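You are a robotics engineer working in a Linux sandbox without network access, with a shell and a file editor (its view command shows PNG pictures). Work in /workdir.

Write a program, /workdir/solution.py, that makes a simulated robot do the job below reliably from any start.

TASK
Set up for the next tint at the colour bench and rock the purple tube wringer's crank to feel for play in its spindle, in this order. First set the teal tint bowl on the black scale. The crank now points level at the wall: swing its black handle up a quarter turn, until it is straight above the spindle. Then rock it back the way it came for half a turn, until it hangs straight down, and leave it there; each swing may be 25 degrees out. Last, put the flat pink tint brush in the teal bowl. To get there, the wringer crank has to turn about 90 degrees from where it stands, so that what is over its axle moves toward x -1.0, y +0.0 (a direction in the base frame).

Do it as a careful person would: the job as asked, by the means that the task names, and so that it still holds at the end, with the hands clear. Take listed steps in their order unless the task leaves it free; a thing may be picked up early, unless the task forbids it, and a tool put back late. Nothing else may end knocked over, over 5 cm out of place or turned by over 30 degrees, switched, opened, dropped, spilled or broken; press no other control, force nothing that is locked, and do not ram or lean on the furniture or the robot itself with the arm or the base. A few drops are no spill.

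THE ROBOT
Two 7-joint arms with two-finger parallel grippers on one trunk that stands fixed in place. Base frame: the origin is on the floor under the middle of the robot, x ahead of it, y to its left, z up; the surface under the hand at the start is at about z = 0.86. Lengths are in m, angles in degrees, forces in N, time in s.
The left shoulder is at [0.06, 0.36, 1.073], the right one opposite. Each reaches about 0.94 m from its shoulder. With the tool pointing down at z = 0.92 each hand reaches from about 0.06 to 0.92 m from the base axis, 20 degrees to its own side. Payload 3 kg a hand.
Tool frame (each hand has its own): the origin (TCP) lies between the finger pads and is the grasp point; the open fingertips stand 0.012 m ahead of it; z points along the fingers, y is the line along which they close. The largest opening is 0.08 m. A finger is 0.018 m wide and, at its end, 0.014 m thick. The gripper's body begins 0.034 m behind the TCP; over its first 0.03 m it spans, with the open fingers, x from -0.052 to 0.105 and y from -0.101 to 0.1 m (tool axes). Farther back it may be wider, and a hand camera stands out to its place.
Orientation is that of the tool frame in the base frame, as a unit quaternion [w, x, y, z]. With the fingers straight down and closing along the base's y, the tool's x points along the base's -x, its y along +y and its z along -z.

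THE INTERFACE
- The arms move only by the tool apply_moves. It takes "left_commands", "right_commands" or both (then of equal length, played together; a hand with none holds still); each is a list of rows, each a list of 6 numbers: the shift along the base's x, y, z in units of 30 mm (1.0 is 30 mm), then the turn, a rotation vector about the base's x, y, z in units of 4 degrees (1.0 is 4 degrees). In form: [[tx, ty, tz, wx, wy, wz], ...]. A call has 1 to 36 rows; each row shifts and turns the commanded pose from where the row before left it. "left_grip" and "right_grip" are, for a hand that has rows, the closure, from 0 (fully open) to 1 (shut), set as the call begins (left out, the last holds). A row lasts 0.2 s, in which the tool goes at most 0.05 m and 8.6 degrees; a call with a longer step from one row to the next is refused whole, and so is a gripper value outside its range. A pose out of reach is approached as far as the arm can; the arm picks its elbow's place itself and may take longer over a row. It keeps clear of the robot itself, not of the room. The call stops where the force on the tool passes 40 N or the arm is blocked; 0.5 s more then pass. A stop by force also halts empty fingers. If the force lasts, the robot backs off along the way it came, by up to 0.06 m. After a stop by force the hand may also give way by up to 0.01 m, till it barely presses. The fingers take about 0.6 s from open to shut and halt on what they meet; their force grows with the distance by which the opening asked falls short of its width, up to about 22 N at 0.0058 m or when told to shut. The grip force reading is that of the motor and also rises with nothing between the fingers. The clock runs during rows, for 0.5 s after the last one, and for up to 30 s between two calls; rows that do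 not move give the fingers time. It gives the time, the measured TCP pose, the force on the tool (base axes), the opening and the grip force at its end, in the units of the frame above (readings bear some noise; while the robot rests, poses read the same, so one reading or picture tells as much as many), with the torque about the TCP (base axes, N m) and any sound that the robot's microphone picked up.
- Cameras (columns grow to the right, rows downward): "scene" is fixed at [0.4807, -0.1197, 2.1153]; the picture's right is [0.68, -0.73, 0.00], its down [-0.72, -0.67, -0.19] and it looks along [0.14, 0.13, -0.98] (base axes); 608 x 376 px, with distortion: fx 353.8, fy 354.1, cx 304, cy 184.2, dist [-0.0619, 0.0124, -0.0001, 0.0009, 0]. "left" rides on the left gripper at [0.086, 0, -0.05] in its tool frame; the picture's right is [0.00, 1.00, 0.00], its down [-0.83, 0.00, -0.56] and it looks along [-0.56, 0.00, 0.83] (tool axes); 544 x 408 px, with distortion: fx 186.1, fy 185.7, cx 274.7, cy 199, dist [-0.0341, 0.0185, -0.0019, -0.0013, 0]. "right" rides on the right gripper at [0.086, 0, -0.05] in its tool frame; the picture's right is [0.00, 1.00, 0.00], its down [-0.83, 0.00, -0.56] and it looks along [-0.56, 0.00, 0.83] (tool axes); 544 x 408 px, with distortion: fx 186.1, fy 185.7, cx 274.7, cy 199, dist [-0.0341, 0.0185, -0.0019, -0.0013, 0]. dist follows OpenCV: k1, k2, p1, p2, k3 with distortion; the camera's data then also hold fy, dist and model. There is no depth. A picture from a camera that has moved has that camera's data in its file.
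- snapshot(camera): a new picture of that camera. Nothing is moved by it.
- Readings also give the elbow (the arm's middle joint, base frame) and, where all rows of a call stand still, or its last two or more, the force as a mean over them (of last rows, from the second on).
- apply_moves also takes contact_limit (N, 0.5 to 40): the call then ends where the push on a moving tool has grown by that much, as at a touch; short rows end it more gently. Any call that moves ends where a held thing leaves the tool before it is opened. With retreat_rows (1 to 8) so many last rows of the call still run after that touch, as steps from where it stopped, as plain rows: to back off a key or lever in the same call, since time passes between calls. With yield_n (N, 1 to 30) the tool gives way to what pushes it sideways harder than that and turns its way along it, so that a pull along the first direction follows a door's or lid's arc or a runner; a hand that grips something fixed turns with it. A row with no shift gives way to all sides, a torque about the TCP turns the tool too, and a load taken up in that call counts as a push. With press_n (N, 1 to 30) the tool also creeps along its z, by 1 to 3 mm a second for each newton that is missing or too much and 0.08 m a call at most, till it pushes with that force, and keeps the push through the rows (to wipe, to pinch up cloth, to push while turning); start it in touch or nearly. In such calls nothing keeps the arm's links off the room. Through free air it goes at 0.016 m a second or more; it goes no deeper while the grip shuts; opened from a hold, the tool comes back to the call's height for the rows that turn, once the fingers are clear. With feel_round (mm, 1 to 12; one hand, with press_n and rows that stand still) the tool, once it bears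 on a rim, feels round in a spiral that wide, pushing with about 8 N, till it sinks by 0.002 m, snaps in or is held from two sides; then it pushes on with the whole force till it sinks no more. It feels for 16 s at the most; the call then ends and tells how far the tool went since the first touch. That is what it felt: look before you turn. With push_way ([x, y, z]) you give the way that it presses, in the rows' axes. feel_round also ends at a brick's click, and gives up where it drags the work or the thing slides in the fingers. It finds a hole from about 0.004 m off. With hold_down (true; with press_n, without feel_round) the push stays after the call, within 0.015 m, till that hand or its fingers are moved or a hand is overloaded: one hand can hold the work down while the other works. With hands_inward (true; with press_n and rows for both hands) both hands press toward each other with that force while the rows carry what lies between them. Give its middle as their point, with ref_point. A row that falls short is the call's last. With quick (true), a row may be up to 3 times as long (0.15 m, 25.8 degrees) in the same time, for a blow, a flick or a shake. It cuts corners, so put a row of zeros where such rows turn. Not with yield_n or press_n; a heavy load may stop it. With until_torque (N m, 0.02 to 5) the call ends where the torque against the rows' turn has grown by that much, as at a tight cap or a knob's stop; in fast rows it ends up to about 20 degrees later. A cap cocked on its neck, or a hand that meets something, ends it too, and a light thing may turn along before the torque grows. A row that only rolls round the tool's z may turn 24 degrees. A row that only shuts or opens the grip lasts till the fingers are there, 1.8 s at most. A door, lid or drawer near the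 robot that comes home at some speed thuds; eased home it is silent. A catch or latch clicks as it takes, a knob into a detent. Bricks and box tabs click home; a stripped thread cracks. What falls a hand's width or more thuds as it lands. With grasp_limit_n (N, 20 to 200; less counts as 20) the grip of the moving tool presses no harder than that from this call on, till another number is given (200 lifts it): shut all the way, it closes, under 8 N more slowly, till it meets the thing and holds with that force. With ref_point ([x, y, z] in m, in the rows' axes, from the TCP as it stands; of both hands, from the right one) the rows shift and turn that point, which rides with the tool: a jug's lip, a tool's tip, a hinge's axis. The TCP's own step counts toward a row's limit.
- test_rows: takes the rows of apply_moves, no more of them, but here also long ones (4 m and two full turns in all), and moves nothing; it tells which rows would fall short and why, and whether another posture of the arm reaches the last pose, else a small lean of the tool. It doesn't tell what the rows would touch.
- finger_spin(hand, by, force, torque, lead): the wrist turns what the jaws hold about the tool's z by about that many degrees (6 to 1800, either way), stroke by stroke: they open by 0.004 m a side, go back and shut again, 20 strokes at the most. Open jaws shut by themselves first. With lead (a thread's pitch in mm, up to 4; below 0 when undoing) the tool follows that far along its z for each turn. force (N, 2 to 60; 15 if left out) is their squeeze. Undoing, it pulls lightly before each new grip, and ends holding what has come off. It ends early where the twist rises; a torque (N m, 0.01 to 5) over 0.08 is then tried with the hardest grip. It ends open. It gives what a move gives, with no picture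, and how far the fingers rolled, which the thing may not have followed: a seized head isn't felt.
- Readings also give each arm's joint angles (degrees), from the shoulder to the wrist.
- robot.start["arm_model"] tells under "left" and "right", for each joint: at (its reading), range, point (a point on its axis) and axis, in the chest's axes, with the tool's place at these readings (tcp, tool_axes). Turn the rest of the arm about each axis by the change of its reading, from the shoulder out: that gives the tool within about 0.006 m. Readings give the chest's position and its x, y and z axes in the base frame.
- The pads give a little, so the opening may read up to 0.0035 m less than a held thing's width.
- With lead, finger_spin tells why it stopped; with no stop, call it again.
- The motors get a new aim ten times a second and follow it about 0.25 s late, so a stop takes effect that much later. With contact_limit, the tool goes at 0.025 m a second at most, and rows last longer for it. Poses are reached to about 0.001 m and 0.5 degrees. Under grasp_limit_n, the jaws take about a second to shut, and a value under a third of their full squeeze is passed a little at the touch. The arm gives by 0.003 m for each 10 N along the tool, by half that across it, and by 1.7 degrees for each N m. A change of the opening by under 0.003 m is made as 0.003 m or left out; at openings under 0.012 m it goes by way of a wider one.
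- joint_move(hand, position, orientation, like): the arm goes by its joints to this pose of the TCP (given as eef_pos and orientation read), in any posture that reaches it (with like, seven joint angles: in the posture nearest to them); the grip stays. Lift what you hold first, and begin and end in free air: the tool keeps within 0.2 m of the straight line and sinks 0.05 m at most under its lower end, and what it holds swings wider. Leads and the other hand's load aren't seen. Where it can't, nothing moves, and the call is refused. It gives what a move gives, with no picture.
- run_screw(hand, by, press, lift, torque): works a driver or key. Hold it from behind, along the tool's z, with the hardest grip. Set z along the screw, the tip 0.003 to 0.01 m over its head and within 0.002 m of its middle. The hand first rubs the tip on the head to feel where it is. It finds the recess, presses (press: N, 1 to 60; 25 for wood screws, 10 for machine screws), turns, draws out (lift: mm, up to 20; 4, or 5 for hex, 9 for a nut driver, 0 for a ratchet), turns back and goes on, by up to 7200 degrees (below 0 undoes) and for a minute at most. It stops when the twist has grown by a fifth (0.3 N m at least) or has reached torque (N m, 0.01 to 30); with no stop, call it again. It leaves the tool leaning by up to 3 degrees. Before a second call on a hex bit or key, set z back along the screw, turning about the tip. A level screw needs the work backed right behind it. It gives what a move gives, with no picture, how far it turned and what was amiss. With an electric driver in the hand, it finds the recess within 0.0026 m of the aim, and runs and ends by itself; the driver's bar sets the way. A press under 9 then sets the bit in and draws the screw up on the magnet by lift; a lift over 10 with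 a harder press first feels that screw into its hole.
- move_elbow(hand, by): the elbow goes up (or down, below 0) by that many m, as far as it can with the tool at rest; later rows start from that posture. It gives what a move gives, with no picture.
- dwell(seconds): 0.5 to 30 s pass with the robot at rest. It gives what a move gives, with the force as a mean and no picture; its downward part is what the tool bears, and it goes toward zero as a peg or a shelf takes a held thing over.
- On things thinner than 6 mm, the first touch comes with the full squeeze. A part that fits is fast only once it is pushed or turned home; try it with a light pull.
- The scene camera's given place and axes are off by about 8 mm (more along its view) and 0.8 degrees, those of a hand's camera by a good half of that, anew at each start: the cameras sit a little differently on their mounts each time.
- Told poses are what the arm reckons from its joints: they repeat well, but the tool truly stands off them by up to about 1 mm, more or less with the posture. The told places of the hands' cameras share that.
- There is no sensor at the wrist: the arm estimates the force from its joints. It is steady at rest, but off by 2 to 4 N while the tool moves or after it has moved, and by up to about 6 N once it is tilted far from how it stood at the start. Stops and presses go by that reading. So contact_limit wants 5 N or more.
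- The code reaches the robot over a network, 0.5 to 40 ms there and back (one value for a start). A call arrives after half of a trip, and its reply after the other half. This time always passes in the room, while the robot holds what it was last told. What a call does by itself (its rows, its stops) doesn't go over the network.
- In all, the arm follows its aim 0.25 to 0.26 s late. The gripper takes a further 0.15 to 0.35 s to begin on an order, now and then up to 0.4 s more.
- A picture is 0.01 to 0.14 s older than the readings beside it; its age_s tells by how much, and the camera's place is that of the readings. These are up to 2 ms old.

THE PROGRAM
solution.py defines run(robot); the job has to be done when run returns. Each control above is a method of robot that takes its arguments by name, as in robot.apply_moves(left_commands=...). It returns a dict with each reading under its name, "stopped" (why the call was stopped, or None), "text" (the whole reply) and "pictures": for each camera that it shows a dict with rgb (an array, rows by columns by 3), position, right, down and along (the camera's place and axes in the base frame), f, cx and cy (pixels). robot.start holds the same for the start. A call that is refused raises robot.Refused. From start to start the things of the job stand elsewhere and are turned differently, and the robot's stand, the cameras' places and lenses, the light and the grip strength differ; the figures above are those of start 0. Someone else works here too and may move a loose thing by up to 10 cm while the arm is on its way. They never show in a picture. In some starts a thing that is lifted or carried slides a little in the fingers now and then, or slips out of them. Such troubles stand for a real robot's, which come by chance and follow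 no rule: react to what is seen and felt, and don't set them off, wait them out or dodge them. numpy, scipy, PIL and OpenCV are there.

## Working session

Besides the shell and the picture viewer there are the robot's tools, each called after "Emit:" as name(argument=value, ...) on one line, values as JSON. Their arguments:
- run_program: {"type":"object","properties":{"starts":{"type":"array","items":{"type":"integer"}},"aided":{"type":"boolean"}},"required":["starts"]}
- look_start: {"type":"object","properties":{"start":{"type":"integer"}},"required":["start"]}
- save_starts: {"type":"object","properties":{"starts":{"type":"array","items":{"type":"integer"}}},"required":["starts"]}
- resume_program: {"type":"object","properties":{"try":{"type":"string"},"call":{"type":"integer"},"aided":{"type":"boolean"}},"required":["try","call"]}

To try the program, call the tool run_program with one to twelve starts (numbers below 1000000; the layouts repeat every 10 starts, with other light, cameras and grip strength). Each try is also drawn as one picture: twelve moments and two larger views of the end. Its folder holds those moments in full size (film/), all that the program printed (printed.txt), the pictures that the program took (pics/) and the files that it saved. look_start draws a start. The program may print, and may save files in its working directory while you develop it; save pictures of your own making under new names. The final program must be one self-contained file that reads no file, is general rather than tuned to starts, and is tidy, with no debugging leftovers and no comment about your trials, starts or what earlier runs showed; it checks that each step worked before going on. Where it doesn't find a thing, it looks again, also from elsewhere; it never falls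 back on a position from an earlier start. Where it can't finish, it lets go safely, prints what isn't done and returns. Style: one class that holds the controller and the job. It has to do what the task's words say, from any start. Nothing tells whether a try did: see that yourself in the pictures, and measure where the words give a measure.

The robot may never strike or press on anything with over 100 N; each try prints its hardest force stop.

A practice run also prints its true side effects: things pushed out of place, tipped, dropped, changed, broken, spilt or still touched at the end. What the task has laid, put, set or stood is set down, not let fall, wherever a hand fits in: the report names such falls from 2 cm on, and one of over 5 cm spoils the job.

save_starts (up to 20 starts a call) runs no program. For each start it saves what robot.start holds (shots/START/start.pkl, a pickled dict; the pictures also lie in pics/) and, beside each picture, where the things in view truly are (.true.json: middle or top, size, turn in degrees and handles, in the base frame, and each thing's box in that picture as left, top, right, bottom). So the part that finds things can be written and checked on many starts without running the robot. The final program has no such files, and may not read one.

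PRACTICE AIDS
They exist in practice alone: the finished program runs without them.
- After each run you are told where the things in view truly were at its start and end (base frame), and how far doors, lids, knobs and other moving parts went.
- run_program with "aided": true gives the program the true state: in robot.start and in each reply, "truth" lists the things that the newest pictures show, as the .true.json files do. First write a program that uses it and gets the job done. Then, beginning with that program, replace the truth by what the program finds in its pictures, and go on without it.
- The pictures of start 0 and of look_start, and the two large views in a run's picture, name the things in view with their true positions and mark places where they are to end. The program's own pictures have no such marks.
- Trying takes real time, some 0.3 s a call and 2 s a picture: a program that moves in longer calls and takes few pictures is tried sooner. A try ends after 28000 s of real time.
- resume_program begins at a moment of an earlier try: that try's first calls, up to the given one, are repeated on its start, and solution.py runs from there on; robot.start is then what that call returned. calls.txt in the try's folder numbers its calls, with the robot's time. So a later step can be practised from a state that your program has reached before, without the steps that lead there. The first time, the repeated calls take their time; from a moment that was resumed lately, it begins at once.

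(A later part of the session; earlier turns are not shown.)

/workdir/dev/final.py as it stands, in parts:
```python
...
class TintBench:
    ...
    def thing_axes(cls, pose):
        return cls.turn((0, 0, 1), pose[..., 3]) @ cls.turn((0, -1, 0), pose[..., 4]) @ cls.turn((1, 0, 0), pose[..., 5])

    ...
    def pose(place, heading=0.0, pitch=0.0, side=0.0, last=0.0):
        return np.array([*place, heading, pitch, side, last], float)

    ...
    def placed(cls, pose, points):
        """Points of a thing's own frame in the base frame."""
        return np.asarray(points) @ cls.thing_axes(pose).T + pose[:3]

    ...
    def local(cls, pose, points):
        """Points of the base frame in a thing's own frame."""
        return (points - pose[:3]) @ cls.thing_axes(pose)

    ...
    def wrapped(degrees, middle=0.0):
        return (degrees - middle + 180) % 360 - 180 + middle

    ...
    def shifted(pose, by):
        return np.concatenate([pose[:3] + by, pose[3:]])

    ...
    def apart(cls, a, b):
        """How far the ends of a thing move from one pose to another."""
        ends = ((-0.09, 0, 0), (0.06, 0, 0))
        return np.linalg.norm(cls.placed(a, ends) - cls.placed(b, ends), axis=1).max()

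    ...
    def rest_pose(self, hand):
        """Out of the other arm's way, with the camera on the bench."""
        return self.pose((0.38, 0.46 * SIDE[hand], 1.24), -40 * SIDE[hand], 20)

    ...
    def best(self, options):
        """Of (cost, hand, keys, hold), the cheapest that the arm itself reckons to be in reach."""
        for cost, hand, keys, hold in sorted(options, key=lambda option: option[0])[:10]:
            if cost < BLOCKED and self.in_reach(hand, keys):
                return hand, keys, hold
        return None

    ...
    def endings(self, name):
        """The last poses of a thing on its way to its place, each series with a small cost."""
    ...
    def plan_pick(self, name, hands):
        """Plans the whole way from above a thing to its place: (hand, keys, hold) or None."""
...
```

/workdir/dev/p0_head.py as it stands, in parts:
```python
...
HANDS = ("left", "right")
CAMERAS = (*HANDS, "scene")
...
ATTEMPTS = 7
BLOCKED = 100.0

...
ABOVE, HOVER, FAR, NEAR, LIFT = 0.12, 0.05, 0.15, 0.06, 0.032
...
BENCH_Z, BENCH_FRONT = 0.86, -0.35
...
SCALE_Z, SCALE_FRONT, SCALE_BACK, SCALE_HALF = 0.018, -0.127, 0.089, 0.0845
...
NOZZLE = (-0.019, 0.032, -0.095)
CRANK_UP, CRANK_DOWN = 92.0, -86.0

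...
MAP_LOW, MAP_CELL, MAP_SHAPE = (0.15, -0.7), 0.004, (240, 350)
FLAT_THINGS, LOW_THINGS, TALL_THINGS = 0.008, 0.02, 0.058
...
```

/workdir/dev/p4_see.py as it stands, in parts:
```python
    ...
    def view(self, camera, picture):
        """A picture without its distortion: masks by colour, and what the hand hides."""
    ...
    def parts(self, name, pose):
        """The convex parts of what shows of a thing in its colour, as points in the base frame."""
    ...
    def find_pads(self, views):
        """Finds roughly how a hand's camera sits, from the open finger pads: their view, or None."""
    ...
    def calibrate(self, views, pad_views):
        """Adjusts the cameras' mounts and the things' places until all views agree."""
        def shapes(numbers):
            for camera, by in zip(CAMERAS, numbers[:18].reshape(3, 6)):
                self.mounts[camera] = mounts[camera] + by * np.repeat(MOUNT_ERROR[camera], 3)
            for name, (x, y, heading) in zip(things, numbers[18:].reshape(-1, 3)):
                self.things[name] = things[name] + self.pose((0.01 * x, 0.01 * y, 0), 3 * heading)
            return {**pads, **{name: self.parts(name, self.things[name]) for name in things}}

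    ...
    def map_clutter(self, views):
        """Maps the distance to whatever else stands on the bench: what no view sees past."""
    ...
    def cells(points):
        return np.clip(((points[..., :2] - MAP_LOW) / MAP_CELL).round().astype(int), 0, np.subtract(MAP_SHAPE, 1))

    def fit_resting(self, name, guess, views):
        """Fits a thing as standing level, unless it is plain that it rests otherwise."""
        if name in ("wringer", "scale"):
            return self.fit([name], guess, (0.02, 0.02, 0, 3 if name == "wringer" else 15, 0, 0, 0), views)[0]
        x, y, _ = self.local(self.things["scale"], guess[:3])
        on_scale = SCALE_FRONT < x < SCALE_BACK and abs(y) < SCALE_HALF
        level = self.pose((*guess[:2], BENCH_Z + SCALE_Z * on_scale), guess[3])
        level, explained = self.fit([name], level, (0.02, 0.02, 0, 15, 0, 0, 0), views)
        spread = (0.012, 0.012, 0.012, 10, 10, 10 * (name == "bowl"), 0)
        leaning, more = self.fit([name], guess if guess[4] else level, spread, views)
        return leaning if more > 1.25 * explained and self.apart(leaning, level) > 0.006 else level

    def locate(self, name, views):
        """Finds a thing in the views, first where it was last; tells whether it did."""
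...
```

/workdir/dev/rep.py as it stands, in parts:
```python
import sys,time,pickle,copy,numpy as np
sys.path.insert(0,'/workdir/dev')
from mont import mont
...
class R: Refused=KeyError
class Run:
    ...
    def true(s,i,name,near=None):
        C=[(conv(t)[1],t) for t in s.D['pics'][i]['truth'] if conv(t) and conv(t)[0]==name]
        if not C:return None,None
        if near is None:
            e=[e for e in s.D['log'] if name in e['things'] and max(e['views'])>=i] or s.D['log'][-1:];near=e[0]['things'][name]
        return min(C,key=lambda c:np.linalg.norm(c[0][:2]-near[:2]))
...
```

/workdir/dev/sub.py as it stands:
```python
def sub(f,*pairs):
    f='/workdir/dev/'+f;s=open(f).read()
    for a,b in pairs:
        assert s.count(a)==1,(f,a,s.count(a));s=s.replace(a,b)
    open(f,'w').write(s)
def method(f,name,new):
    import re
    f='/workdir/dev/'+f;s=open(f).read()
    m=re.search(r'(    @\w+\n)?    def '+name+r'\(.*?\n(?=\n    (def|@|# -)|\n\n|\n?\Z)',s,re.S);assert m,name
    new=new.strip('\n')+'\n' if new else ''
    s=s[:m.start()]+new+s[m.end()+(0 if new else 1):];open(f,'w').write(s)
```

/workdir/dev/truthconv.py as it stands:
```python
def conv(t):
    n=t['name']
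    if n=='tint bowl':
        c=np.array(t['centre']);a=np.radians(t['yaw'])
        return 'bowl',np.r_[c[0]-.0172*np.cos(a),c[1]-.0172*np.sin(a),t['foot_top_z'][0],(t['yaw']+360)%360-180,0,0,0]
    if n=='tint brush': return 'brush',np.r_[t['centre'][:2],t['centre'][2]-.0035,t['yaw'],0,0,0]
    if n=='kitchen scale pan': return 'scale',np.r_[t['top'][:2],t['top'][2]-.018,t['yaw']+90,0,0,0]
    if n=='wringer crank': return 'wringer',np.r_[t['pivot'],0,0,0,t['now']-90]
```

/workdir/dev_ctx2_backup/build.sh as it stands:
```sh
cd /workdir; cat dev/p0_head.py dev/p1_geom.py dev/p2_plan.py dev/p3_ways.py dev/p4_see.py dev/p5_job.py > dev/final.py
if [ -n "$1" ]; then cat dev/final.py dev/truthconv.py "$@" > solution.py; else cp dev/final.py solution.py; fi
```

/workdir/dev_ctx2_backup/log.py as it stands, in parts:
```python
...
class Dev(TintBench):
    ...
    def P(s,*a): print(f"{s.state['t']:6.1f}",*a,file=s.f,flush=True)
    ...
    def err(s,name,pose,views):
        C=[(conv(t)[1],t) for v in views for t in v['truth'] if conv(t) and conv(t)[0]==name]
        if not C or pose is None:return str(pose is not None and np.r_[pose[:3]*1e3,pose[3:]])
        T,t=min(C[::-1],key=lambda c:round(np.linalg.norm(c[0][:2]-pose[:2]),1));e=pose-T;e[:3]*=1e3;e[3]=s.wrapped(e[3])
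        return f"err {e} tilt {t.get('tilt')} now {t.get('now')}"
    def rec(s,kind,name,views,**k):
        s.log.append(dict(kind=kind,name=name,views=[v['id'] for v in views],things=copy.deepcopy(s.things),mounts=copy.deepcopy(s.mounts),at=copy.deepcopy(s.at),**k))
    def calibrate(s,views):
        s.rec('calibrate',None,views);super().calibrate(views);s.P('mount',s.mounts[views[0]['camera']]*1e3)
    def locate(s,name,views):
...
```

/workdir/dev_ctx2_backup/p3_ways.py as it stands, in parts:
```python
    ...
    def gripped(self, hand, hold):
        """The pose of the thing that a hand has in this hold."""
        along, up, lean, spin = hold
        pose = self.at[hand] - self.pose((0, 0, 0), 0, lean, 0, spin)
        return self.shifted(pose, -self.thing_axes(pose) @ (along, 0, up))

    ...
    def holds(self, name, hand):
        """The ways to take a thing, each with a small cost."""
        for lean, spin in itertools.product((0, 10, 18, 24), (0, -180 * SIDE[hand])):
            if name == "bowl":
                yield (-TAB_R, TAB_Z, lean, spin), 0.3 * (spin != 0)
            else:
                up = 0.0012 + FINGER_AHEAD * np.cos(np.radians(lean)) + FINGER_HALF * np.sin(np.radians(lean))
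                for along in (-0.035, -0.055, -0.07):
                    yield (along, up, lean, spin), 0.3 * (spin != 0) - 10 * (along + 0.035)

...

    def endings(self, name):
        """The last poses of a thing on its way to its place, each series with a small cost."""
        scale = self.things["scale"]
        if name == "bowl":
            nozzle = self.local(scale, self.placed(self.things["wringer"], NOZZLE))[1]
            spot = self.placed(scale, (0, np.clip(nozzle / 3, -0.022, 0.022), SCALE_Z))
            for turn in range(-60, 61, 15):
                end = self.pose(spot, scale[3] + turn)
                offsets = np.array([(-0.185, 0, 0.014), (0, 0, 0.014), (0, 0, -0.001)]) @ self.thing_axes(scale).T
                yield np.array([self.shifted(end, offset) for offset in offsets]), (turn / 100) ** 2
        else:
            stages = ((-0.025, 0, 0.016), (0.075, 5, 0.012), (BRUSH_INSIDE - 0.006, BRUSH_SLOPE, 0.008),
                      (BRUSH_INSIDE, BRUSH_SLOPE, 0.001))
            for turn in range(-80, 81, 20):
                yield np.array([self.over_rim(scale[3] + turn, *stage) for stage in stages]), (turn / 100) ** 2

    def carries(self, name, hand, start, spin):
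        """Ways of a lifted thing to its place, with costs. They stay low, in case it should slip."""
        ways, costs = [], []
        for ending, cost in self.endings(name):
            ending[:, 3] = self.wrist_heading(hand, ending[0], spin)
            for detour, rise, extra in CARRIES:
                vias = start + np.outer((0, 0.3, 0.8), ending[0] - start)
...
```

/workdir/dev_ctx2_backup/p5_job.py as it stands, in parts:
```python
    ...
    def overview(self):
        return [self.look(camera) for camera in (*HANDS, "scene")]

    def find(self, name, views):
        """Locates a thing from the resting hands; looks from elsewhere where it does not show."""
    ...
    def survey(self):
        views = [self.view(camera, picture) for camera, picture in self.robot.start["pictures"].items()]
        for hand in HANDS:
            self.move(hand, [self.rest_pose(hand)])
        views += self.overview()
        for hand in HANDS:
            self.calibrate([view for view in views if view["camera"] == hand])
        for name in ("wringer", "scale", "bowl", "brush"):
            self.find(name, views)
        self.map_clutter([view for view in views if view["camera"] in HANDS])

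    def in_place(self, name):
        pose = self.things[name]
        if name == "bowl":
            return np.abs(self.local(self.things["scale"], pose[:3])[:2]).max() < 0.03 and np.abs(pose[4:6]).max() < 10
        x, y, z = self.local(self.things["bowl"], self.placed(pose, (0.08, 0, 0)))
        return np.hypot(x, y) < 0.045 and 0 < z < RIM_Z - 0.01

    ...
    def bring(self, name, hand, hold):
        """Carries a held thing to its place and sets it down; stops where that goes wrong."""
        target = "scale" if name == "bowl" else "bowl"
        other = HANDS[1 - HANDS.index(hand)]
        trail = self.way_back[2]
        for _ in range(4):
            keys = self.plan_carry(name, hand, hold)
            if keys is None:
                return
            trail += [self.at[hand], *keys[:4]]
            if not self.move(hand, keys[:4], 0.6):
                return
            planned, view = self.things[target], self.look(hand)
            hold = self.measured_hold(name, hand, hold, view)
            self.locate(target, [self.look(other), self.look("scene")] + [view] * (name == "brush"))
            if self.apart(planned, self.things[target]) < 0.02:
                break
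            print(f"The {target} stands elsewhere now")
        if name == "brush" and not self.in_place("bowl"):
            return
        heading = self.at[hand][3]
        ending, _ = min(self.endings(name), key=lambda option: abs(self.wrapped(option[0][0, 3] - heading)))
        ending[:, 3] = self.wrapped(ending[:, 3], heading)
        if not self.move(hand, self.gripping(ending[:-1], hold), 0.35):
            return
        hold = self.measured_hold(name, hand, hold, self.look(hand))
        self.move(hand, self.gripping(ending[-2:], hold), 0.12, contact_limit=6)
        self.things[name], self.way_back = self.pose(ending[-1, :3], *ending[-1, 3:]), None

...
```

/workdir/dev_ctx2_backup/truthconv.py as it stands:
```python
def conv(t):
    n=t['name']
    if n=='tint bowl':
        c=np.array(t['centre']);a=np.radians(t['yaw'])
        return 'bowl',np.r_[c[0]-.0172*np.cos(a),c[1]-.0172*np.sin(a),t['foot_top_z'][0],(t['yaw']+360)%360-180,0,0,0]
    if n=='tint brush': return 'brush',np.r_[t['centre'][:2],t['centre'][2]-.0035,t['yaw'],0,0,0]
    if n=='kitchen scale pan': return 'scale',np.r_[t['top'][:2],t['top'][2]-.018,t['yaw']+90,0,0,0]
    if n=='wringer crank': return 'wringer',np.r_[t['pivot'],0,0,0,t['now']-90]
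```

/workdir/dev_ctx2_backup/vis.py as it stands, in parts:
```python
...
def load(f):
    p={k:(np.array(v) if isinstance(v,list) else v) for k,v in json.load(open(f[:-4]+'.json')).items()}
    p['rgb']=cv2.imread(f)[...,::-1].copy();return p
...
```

```bash
cd /workdir; python3 - <<'EOF'
import sys;sys.path.insert(0,'/workdir/dev')
from sub import *
sub('p4_see.py',("self.pose((0.01 * x, 0.01 * y, 0), 3 * heading)","self.pose((0.01 * x, 0.01 * y, 0), heading)"),
('3 if name == "wringer" else 15','1 if name == "wringer" else 15'),
("""        return leaning if more > 1.25 * explained and self.apart(leaning, level) > 0.006 else level""",
"""        propped = leaning[2] > BENCH_Z + 0.003 and self.apart(leaning, level) > 0.008
        return leaning if propped and more > 1.25 * explained else level"""))
sub('p5_job.py',("""        for hand in HANDS:
            self.calibrate([view for view in views if view["camera"] == hand])
        for name in ("wringer", "scale", "bowl", "brush"):
            self.find(name, views)
""","""        pad_views = [self.find_pads([view for view in views if view["camera"] == hand]) for hand in HANDS]
        for name in ("wringer", "scale", "bowl", "brush"):
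            self.find(name, views)
        self.calibrate(views, [view for view in pad_views if view])
"""),
("for camera in (*HANDS, \"scene\")]","for camera in CAMERAS]"),
("""            print(f"The {target} stands elsewhere now")
        if name == "brush" and not self.in_place("bowl"):
            return
""","""            print(f"The {target} stands elsewhere now")
            if name == "brush" and not self.in_place("bowl"):
                return
"""),
(".max() < 0.03 and",".max() < 0.033 and"))
sub('p0_head.py',("92.0, -86.0","91.0, -87.0"))
s=open('dev/log.py').read()
s=s.replace("""    def calibrate(s,views):
        s.rec('calibrate',None,views);super().calibrate(views);s.P('mount',s.mounts[views[0]['camera']]*1e3)""",
"""    def calibrate(s,views,pads):
        s.rec('calibrate',None,views);super().calibrate(views,pads);s.P('mounts',len(pads),*[np.r_[m[:3]*1e3,np.degrees(m[3:])] for m in s.mounts.values()])
        for n in s.things:s.P('survey',n,s.err(n,s.things[n],views))""")
open('dev/log.py','w').write(s)
EOF
sh dev/build.sh dev/log.py
cat > dev/t_lay.py <<'EOF'
exec(open('/workdir/dev/rep.py').read())
import json
for k in range(10):
    T=json.load(open(f'/workdir/shots/{k}/pics/000_scene.true.json'))
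    T=T if isinstance(T,list) else T['things']
    print(k,*[f"{conv(t)[0]} {(conv(t)[1][:2]*1e3).round()} {conv(t)[1][3]:.0f} |" for t in T if conv(t)])
EOF
ls shots/0 shots/0/pics; python3 dev/t_lay.py; cat dev/offplan.py | head -30; cat dev/t_survey.py
```

```text
shots/0:
pics
start.pkl

shots/0/pics:
000_left.json
000_left.png
000_left.true.json
000_right.json
000_right.png
000_right.true.json
000_scene.json
000_scene.png
000_scene.true.json
0 bowl [ 481. -252.] 143 | scale [778. 115.] 0 | wringer [799. 128.] 0 | brush [529.  52.] -8 |
1 bowl [ 459. -235.] -58 | scale [728. 142.] 0 | wringer [749. 178.] 0 | brush [465. 112.] 0 |
2 bowl [600. -50.] -94 | scale [828. 153.] 0 | wringer [849.  78.] 0 | brush [565. 123.] 0 |
3 bowl [ 437. -122.] 5 | scale [678. 216.] 0 | wringer [699. 128.] 0 | brush [378. 123.] -3 |
4 bowl [ 482. -253.] -41 | scale [728.  43.] 0 | wringer [749.  78.] 0 | brush [444. -26.] -6 |
5 bowl [ 543. -267.] 64 | scale [778.  86.] 0 | wringer [799.  78.] 0 | brush [515.  56.] 0 |
6 bowl [ 599. -148.] 26 | scale [728. 224.] 0 | wringer [749. 128.] 0 | brush [465. 194.] 0 |
7 bowl [535. -80.] 173 | scale [828. 193.] 0 | wringer [849.  78.] 0 | brush [555. 138.] -168 |
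8 bowl [ 471. -132.] 117 | scale [728. 107.] 0 | wringer [749. 128.] 0 | brush [453.  35.] -173 |
9 bowl [ 371. -216.] 154 | scale [678. 125.] 0 | wringer [699. 128.] 0 | brush [439.  29.] -43 |
import sys,time,pickle,numpy as np
sys.path.insert(0,'dev')
from vis import truth
src=''.join(open(f'dev/{n}.py').read() for n in ('p0_head','p1_geom','p2_plan','p3_ways'))
exec(src)
exec(open('dev/truthconv.py').read())
class R: 
    Refused=KeyError
    def test_rows(s,**k): return {'text':'ok'}
np.set_printoptions(precision=3,suppress=True,linewidth=160)
def make(s):
    r=R();r.start=pickle.load(open(f'shots/{s}/start.pkl','rb'))
    b=TintBench(r)
    for n,t in truth(s).items():
        c=conv(t)
        if c: b.things[c[0]]=c[1]
    fakeclutter(b)
    return b
if __name__=='__main__':
  for s in range(10):
    b=make(s)
    for h in HANDS:
        t=time.time();p=b.plan_pick('bowl',[h]);print(s,'bowl',h,p and (round(p[0],2),p[3],p[2][2][3].round(),p[2][9][3]),round(time.time()-t,1))
    b.things['bowl']=np.r_[b.things['scale'][:3]+[0,0,.018],0,0,0]
    for h in HANDS:
        t=time.time();p=b.plan_crank([90,-90],[h]);print(s,'crank',h,p and (round(p[0],2),p[3]),round(time.time()-t,1))
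    for h in HANDS:
        t=time.time();p=b.plan_pick('brush',[h]);print(s,'brush',h,p and (round(p[0],2),np.array(p[3]),p[2][2][3].round(),p[2][9][3]),round(time.time()-t,1))
import sys,time,pickle,numpy as np
sys.path.insert(0,'dev')
from vis import truth,mont
exec(''.join(open(f'dev/{n}.py').read() for n in ('p0_head','p1_geom','p4_see')))
exec(open('dev/truthconv.py').read())
class R: pass
np.set_printoptions(precision=1,suppress=True,linewidth=160)
ims=[]
for s in range(20):
    r=R();r.start=pickle.load(open(f'shots/{s}/start.pkl','rb'));b=TintBench(r);t0=time.time()
    V={c:b.view(c,p) for c,p in r.start['pictures'].items()}
    for h in HANDS:b.calibrate([V[h]])
    T=dict(c for c in map(conv,truth(s).values()) if c)
    o=f'{s:2d} {b.mounts["left"]*1e3}{b.mounts["right"]*1e3}'
    views=list(V.values())
    for n in('wringer','scale','bowl','brush'):
        F=[b.fit([n],g,(.03,.03,0,3 if n=='wringer' else 20,0,0,0),views) for g in b.guesses(n,views)]
        M=[b.match(n,p,views) for p in F]
        p=F[np.argmax(M)];b.things[n]=p
        e=p-T[n];o+=f' | {n[:2]} {e[0]*1e3:3.0f} {e[1]*1e3:3.0f} {b.wrapped(e[3]):3.0f} '+','.join(f'{m:.2f}' for m in M)
    b.map_clutter([V[h] for h in HANDS])
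    ims.append(np.uint8(np.dstack([255*(d>0) for d in b.clutter.values()]))[::-1,::-1])
    print(o,round(time.time()-t0,1))
mont(ims,'pics/t.png',5,1)
```

```bash
cd /workdir; cat > dev/t_cover.py <<'EOF'
exec(open('/workdir/dev/rep.py').read())
import glob,os
name=sys.argv[1];N=int(sys.argv[2]);rng=np.random.default_rng(5);ims=[];allc=[]
R.test_rows=lambda s,**k:{'text':'ok'}
for d in sorted(glob.glob('/workdir/runs/00[78]_*')):
    d=os.path.basename(d);r=Run(d);b=r.b;b.things={};b.mounts={k:np.zeros(6) for k in CAMERAS}
    V=[r.view(i) for i in range(6)];P=[b.find_pads([v for v in V if v['camera']==h]) for h in HANDS]
    for n in('wringer','scale','bowl','brush'):assert b.locate(n,V)
    b.calibrate(V,P);b.map_clutter([v for v in V if v['camera'] in HANDS]);b.at={h:b.rest_pose(h) for h in HANDS}
    im=np.uint8(np.dstack([200*(c>0)+55 for c in b.clutter.values()]));im=cv2.resize(im,None,fx=2,fy=2,interpolation=0)
    px=lambda p:np.int32((p[...,1::-1]-MAP_LOW[::-1])/MAP_CELL*2)
    for n in('scale','wringer'):
        for q in b.parts(n,b.things[n]):cv2.polylines(im,[cv2.convexHull(px(q))],True,(120,120,120))
    p0=b.things[name].copy();low={};best=b.best
    def spy(o):low['c']=min(x[0] for x in o);return best(o)
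    b.best=spy
    if name=='brush':b.things['bowl']=list(b.endings('bowl'))[4][0][-1];b.things['wringer'][6]=-87
    k=0;C=[]
    while k<N:
        a=rng.uniform(0,6.28);rad=.1*rng.uniform()**.5;p=b.pose(p0[:3]+(rad*np.cos(a),rad*np.sin(a),0),rng.uniform(-180,180))
        q=np.vstack(b.parts(name,p));l=b.local(b.things['scale'],q);i,j=b.cells(q).T
        if b.clutter[LOW_THINGS][i,j].min()<.01 or ((l[:,0]>SCALE_FRONT-.01)&(abs(l[:,1])<SCALE_HALF+.01)).any() or b.local(b.things['wringer'],q)[:,0].min()<-.43:continue
        k+=1;b.things[name]=p;t0=time.time();pl=b.plan_pick(name,HANDS);C.append(round(float(low['c']),1));allc.append(low['c'])
        for q in b.parts(name,p):cv2.polylines(im,[cv2.convexHull(px(q))],True,(0,160,0) if low['c']<6 else (255,0,0) if pl else (0,0,255))
    print(d,C,round(time.time()-t0,1),flush=True);ims.append(np.ascontiguousarray(im[::-1,::-1][60:,120:600]))
print('blocked',np.mean(np.array(allc)>=100),'tight',np.mean(np.array(allc)>=6))
while len(ims)%4:ims.append(ims[0]*0)
cv2.imwrite(f'/workdir/pics/cover_{name}.png',np.vstack([np.hstack(ims[i:i+4]) for i in range(0,len(ims),4)]))
EOF
export OMP_NUM_THREADS=1 OPENBLAS_NUM_THREADS=1; (timeout 560 python3 dev/t_cover.py bowl 8 > /tmp/cb.txt 2>&1 &  timeout 560 python3 dev/t_cover.py brush 6 > /tmp/cr.txt 2>&1; wait); cat /tmp/cb.txt /tmp/cr.txt
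```

```text
007_start0 [0.4, 0.4, 0.4, 0.3, 0.4, 0.6, 0.8, 0.4] 1.3
007_start1 [0.9, 0.4, 0.4, 0.4, 0.5, 0.3, 0.4, 0.9] 1.6
008_start2 [1.3, 0.4, 0.3, 0.3, 0.3, 0.3, 0.4, 0.4] 1.1
008_start3 [0.7, 0.7, 0.9, 0.6, 0.6, 0.4, 0.8, 0.6] 1.2
008_start4 [0.4, 0.3, 0.4, 0.4, 0.4, 0.3, 1.2, 0.4] 1.5
008_start5 [0.5, 0.7, 1.2, 0.9, 0.4, 0.4, 0.5, 0.4] 1.1
008_start6 [104.0, 0.6, 1.9, 0.3, 0.4, 0.3, 0.6, 0.6] 1.2
008_start7 [0.5, 0.3, 0.4, 0.9, 0.3, 0.8, 0.5, 0.2] 1.3
008_start8 [0.6, 0.7, 0.4, 0.4, 0.6, 0.3, 0.5, 0.5] 1.5
008_start9 [0.6, 0.5, 0.5, 0.9, 0.5, 0.5, 0.5, 0.4] 1.5
blocked 0.0125 tight 0.0125
007_start0 [1.9, 0.9, 3.7, 105.7, 0.8, 0.8] 2.5
007_start1 [1.9, 0.7, 0.7, 1.3, 1.0, 0.7] 2.7
008_start2 [1.8, 2.0, 3.3, 1.0, 1.6, 1.7] 2.8
008_start3 [0.8, 1.2, 0.9, 1.0, 0.9, 103.6] 2.7
008_start4 [0.8, 3.5, 0.8, 0.8, 0.8, 1.1] 2.5
008_start5 [102.5, 0.8, 0.9, 2.2, 1.2, 2.2] 2.6
008_start6 [105.1, 2.8, 103.9, 1.0, 1.0, 1.1] 2.3
008_start7 [1.6, 0.9, 102.5, 3.3, 108.0, 2.8] 2.6
008_start8 [0.9, 1.8, 1.1, 0.8, 0.8, 0.7] 2.6
008_start9 [4.2, 1.2, 1.0, 101.7, 1.6, 1.3] 2.3
blocked 0.13333333333333333 tight 0.13333333333333333
```

View /workdir/pics/cover_brush.png

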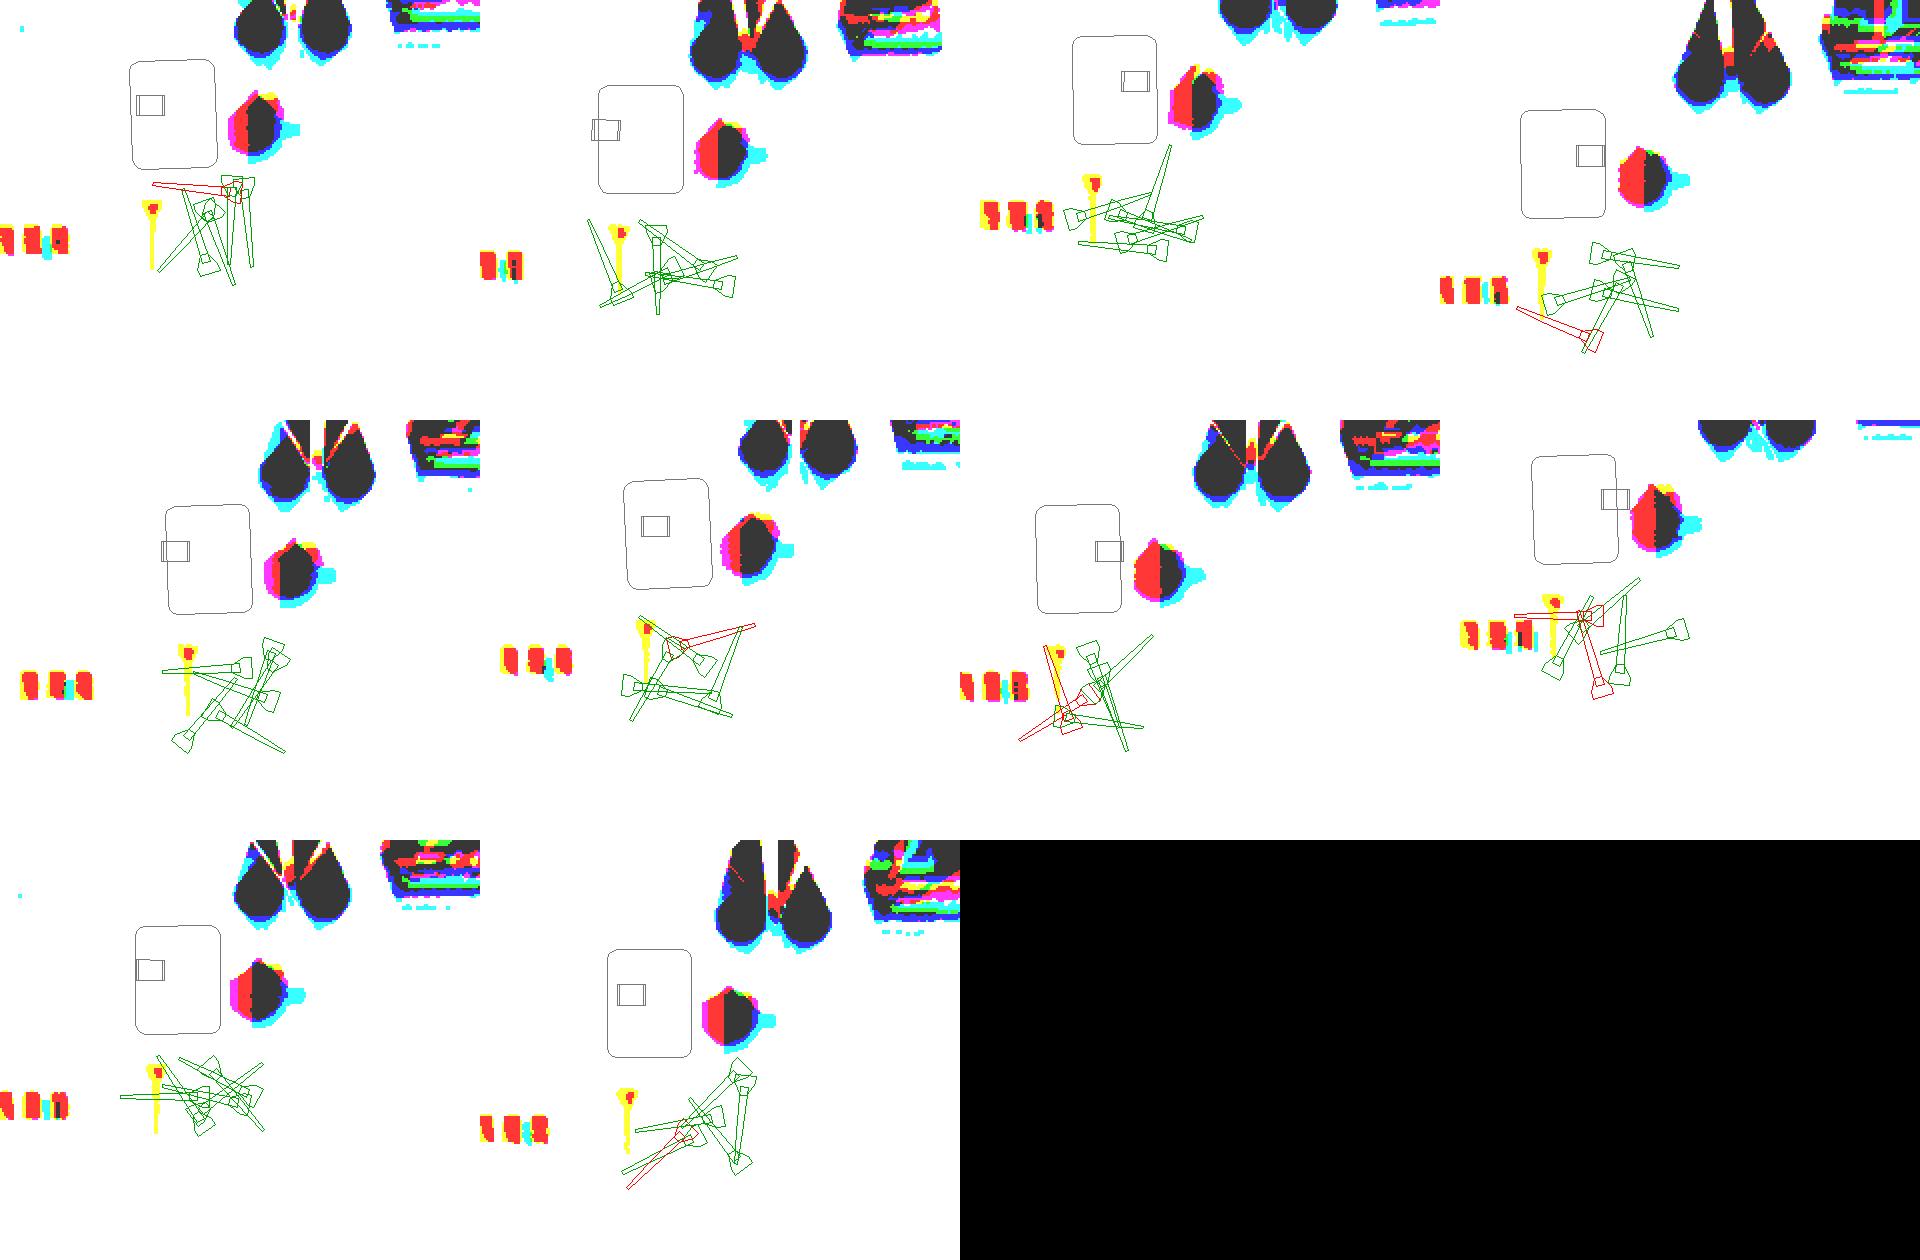

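View /workdir/runs/008_start7/film.png

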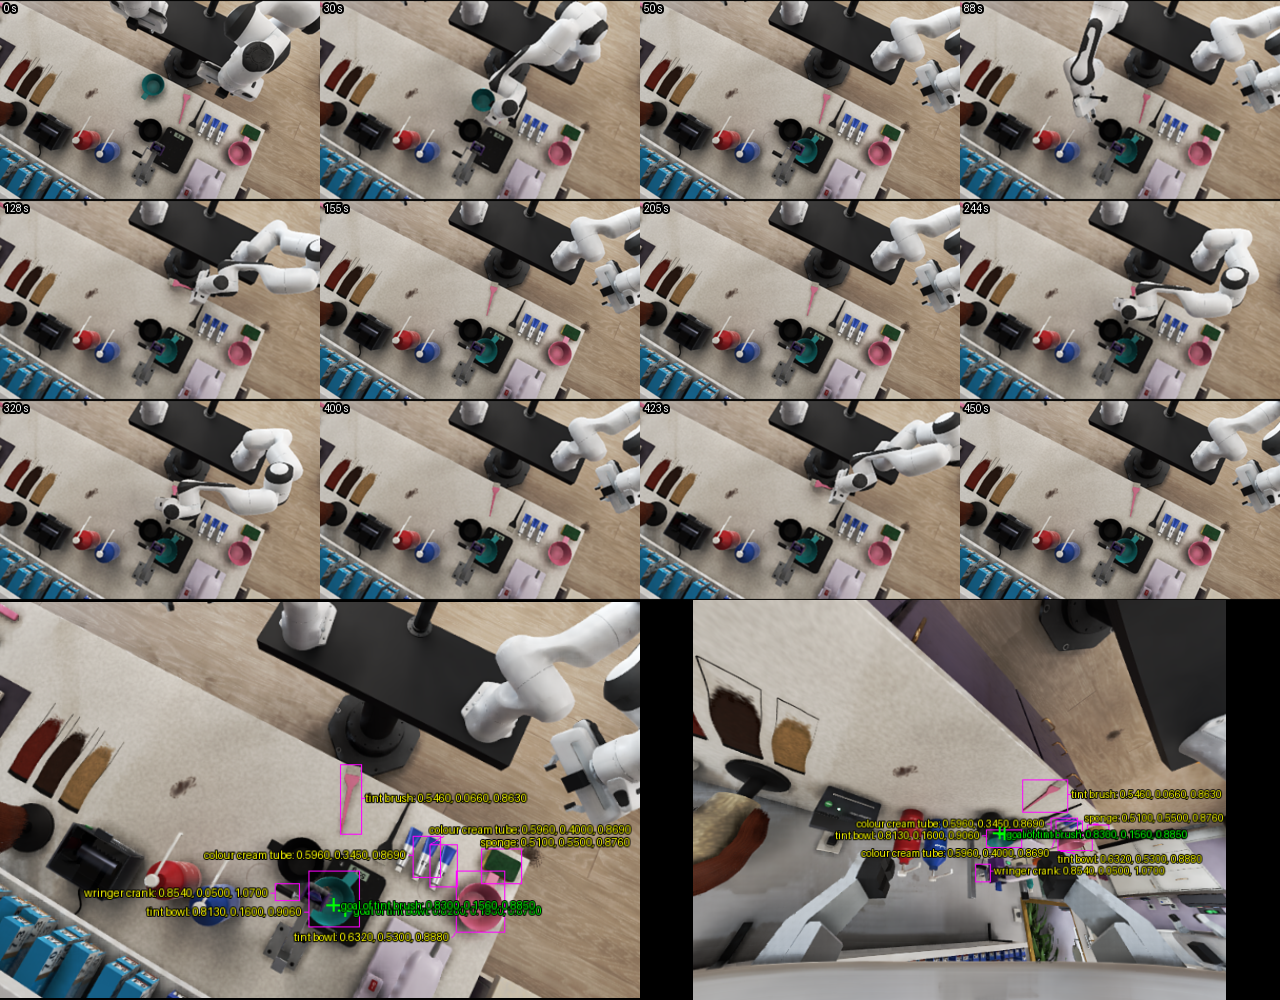

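```bash
cd /workdir; python3 - <<'EOF'
import sys;sys.path.insert(0,'/workdir/dev')
from sub import *
sub('p3_ways.py',
("for along in (-0.035, -0.055, -0.07):\n                    yield (along, up, lean, spin), 0.3 * (spin != 0) - 10 * (along + 0.035)",
 "for along in (0.005, -0.035, -0.055, -0.07):\n                    yield (along, up, lean, spin), 0.3 * (spin != 0) + 10 * abs(along + 0.035)"),
("itertools.product((0, 10, 18, 24), (0","itertools.product((-15, 0, 10, 18, 24), (0"),
("FINGER_HALF * np.sin(np.radians(lean))","FINGER_HALF * np.sin(np.radians(abs(lean)))"),
('''        """The last poses of a thing on its way to its place, each series with a small cost."""
''','''        """The last poses of a thing on its way to its place, each series with a small cost.

        At a high cost it may instead end on a free spot of the bench, to be taken anew from there.
        """
'''),
("""                offsets = np.array([(-0.185, 0, 0.014), (0, 0, 0.014), (0, 0, -0.001)]) @ self.thing_axes(scale).T
                yield np.array([self.shifted(end, offset) for offset in offsets]), (turn / 100) ** 2
""","""                yield self.landing(end, (-0.185, 0, 0.014), (0, 0, 0.014), (0, 0, 0.006)), (turn / 100) ** 2
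"""),
("""for stage in stages]), (turn / 100) ** 2
""","""for stage in stages]), (turn / 100) ** 2
        other = self.things["brush" if name == "bowl" else "bowl"]
        for aside in (-0.04, -0.14, -0.26):
            end = self.pose(self.placed(scale, (-0.26, aside, 0)), scale[3])
            room = self.clutter[FLAT_THINGS][tuple(self.cells(np.vstack(self.parts(name, end))).T)].min()
            if room > 0.02 and np.linalg.norm(end[:2] - other[:2]) > 0.19:
                yield self.landing(end, (0, 0, LIFT), (0, 0, 0.014), (0, 0, 0.006)), SECOND_TRY
"""),
('''    def endings(self, name):''','''    def landing(self, end, *offsets):
        """Poses at these offsets along the scale's axes from a pose of rest, then just below it."""
        offsets = np.array([*offsets, (0, 0, -0.001)]) @ self.thing_axes(self.things["scale"]).T
        return np.array([self.shifted(end, offset) for offset in offsets])

    def endings(self, name):'''))
sub('p0_head.py',("BLOCKED = 100.0","SECOND_TRY, BLOCKED = 8.0, 100.0"))
sub('p5_job.py',("""        heading = self.at[hand][3]
        ending, _ = min(self.endings(name), key=lambda option: abs(self.wrapped(option[0][0, 3] - heading)))
        ending[:, 3] = self.wrapped(ending[:, 3], heading)
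""","""        carried = self.gripped(hand, hold)
        ending, _ = min(self.endings(name), key=lambda option: self.apart(option[0][0], carried))
        ending[:, 3] = self.wrapped(ending[:, 3], carried[3])
"""),
("self.things[name], self.way_back = self.pose(ending[-1, :3], *ending[-1, 3:]), None","self.things[name], self.way_back = ending[-1], None"))
EOF
sh dev/build.sh dev/log.py
export OMP_NUM_THREADS=1 OPENBLAS_NUM_THREADS=1; (timeout 570 python3 dev/t_cover.py bowl 14 > /tmp/cb.txt 2>&1 &  timeout 570 python3 dev/t_cover.py brush 6 > /tmp/cr.txt 2>&1; wait); cat /tmp/cb.txt /tmp/cr.txt
```

```text
007_start0 [0.4, 0.4, 0.4, 0.3, 0.4, 0.6, 0.8, 0.4, 0.4, 0.4, 0.4, 0.4, 0.4, 0.3] 2.1
007_start1 [0.4, 0.9, 0.4, 0.6, 0.4, 0.9, 0.5, 0.3, 0.4, 0.5, 0.5, 0.4, 0.4, 0.4] 2.0
008_start2 [0.3, 0.3, 0.3, 0.3, 0.3, 0.4, 0.3, 0.4, 0.3, 0.3, 101.6, 102.2, 102.6, 0.3] 1.5
008_start3 [0.4, 0.6, 0.3, 0.8, 0.5, 0.9, 1.3, 0.9, 0.4, 0.7, 0.4, 0.3, 0.9, 0.6] 1.6
008_start4 [0.4, 0.3, 0.6, 0.7, 0.4, 0.4, 0.6, 0.3, 0.4, 0.4, 0.4, 0.5, 0.3, 0.3] 1.6
008_start5 [0.4, 0.6, 0.3, 0.3, 0.7, 0.4, 0.5, 0.4, 0.5, 0.3, 0.6, 0.4, 1.2, 1.2] 1.7
008_start6 [0.6, 0.4, 102.7, 0.4, 0.6, 8.9, 104.5, 0.6, 103.5, 105.0, 107.5, 105.4, 0.3, 0.4] 2.1
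008_start7 [0.6, 0.4, 0.3, 0.6, 0.8, 0.9, 0.3, 0.2, 0.3, 0.3, 0.8, 0.3, 0.4, 0.3] 2.0
008_start8 [0.8, 0.3, 0.5, 0.5, 0.4, 0.3, 0.4, 0.4, 0.4, 0.3, 0.4, 0.4, 0.5, 0.4] 2.1
008_start9 [0.5, 0.5, 0.5, 0.5, 0.4, 0.6, 0.4, 0.6, 0.5, 0.4, 0.4, 0.5, 0.5, 0.5] 1.5
blocked 0.06428571428571428 tight 0.07142857142857142
007_start0 [1.9, 0.9, 3.7, 9.0, 0.8, 0.8] 2.7
007_start1 [1.9, 0.7, 0.7, 1.3, 1.0, 0.7] 3.2
008_start2 [1.9, 2.0, 3.2, 1.0, 1.6, 1.7] 3.1
008_start3 [0.8, 1.2, 0.9, 1.0, 0.9, 8.5] 3.2
008_start4 [0.8, 3.5, 0.8, 0.8, 0.8, 1.1] 2.7
008_start5 [8.2, 0.8, 0.9, 2.2, 1.2, 2.2] 3.1
008_start6 [9.2, 2.8, 9.3, 1.0, 1.0, 1.1] 2.6
008_start7 [1.6, 0.9, 8.7, 3.2, 9.8, 2.8] 3.1
008_start8 [0.9, 1.8, 1.1, 0.8, 0.8, 0.7] 3.2
008_start9 [4.3, 1.1, 1.0, 8.3, 1.6, 1.3] 2.9
blocked 0.0 tight 0.13333333333333333
```

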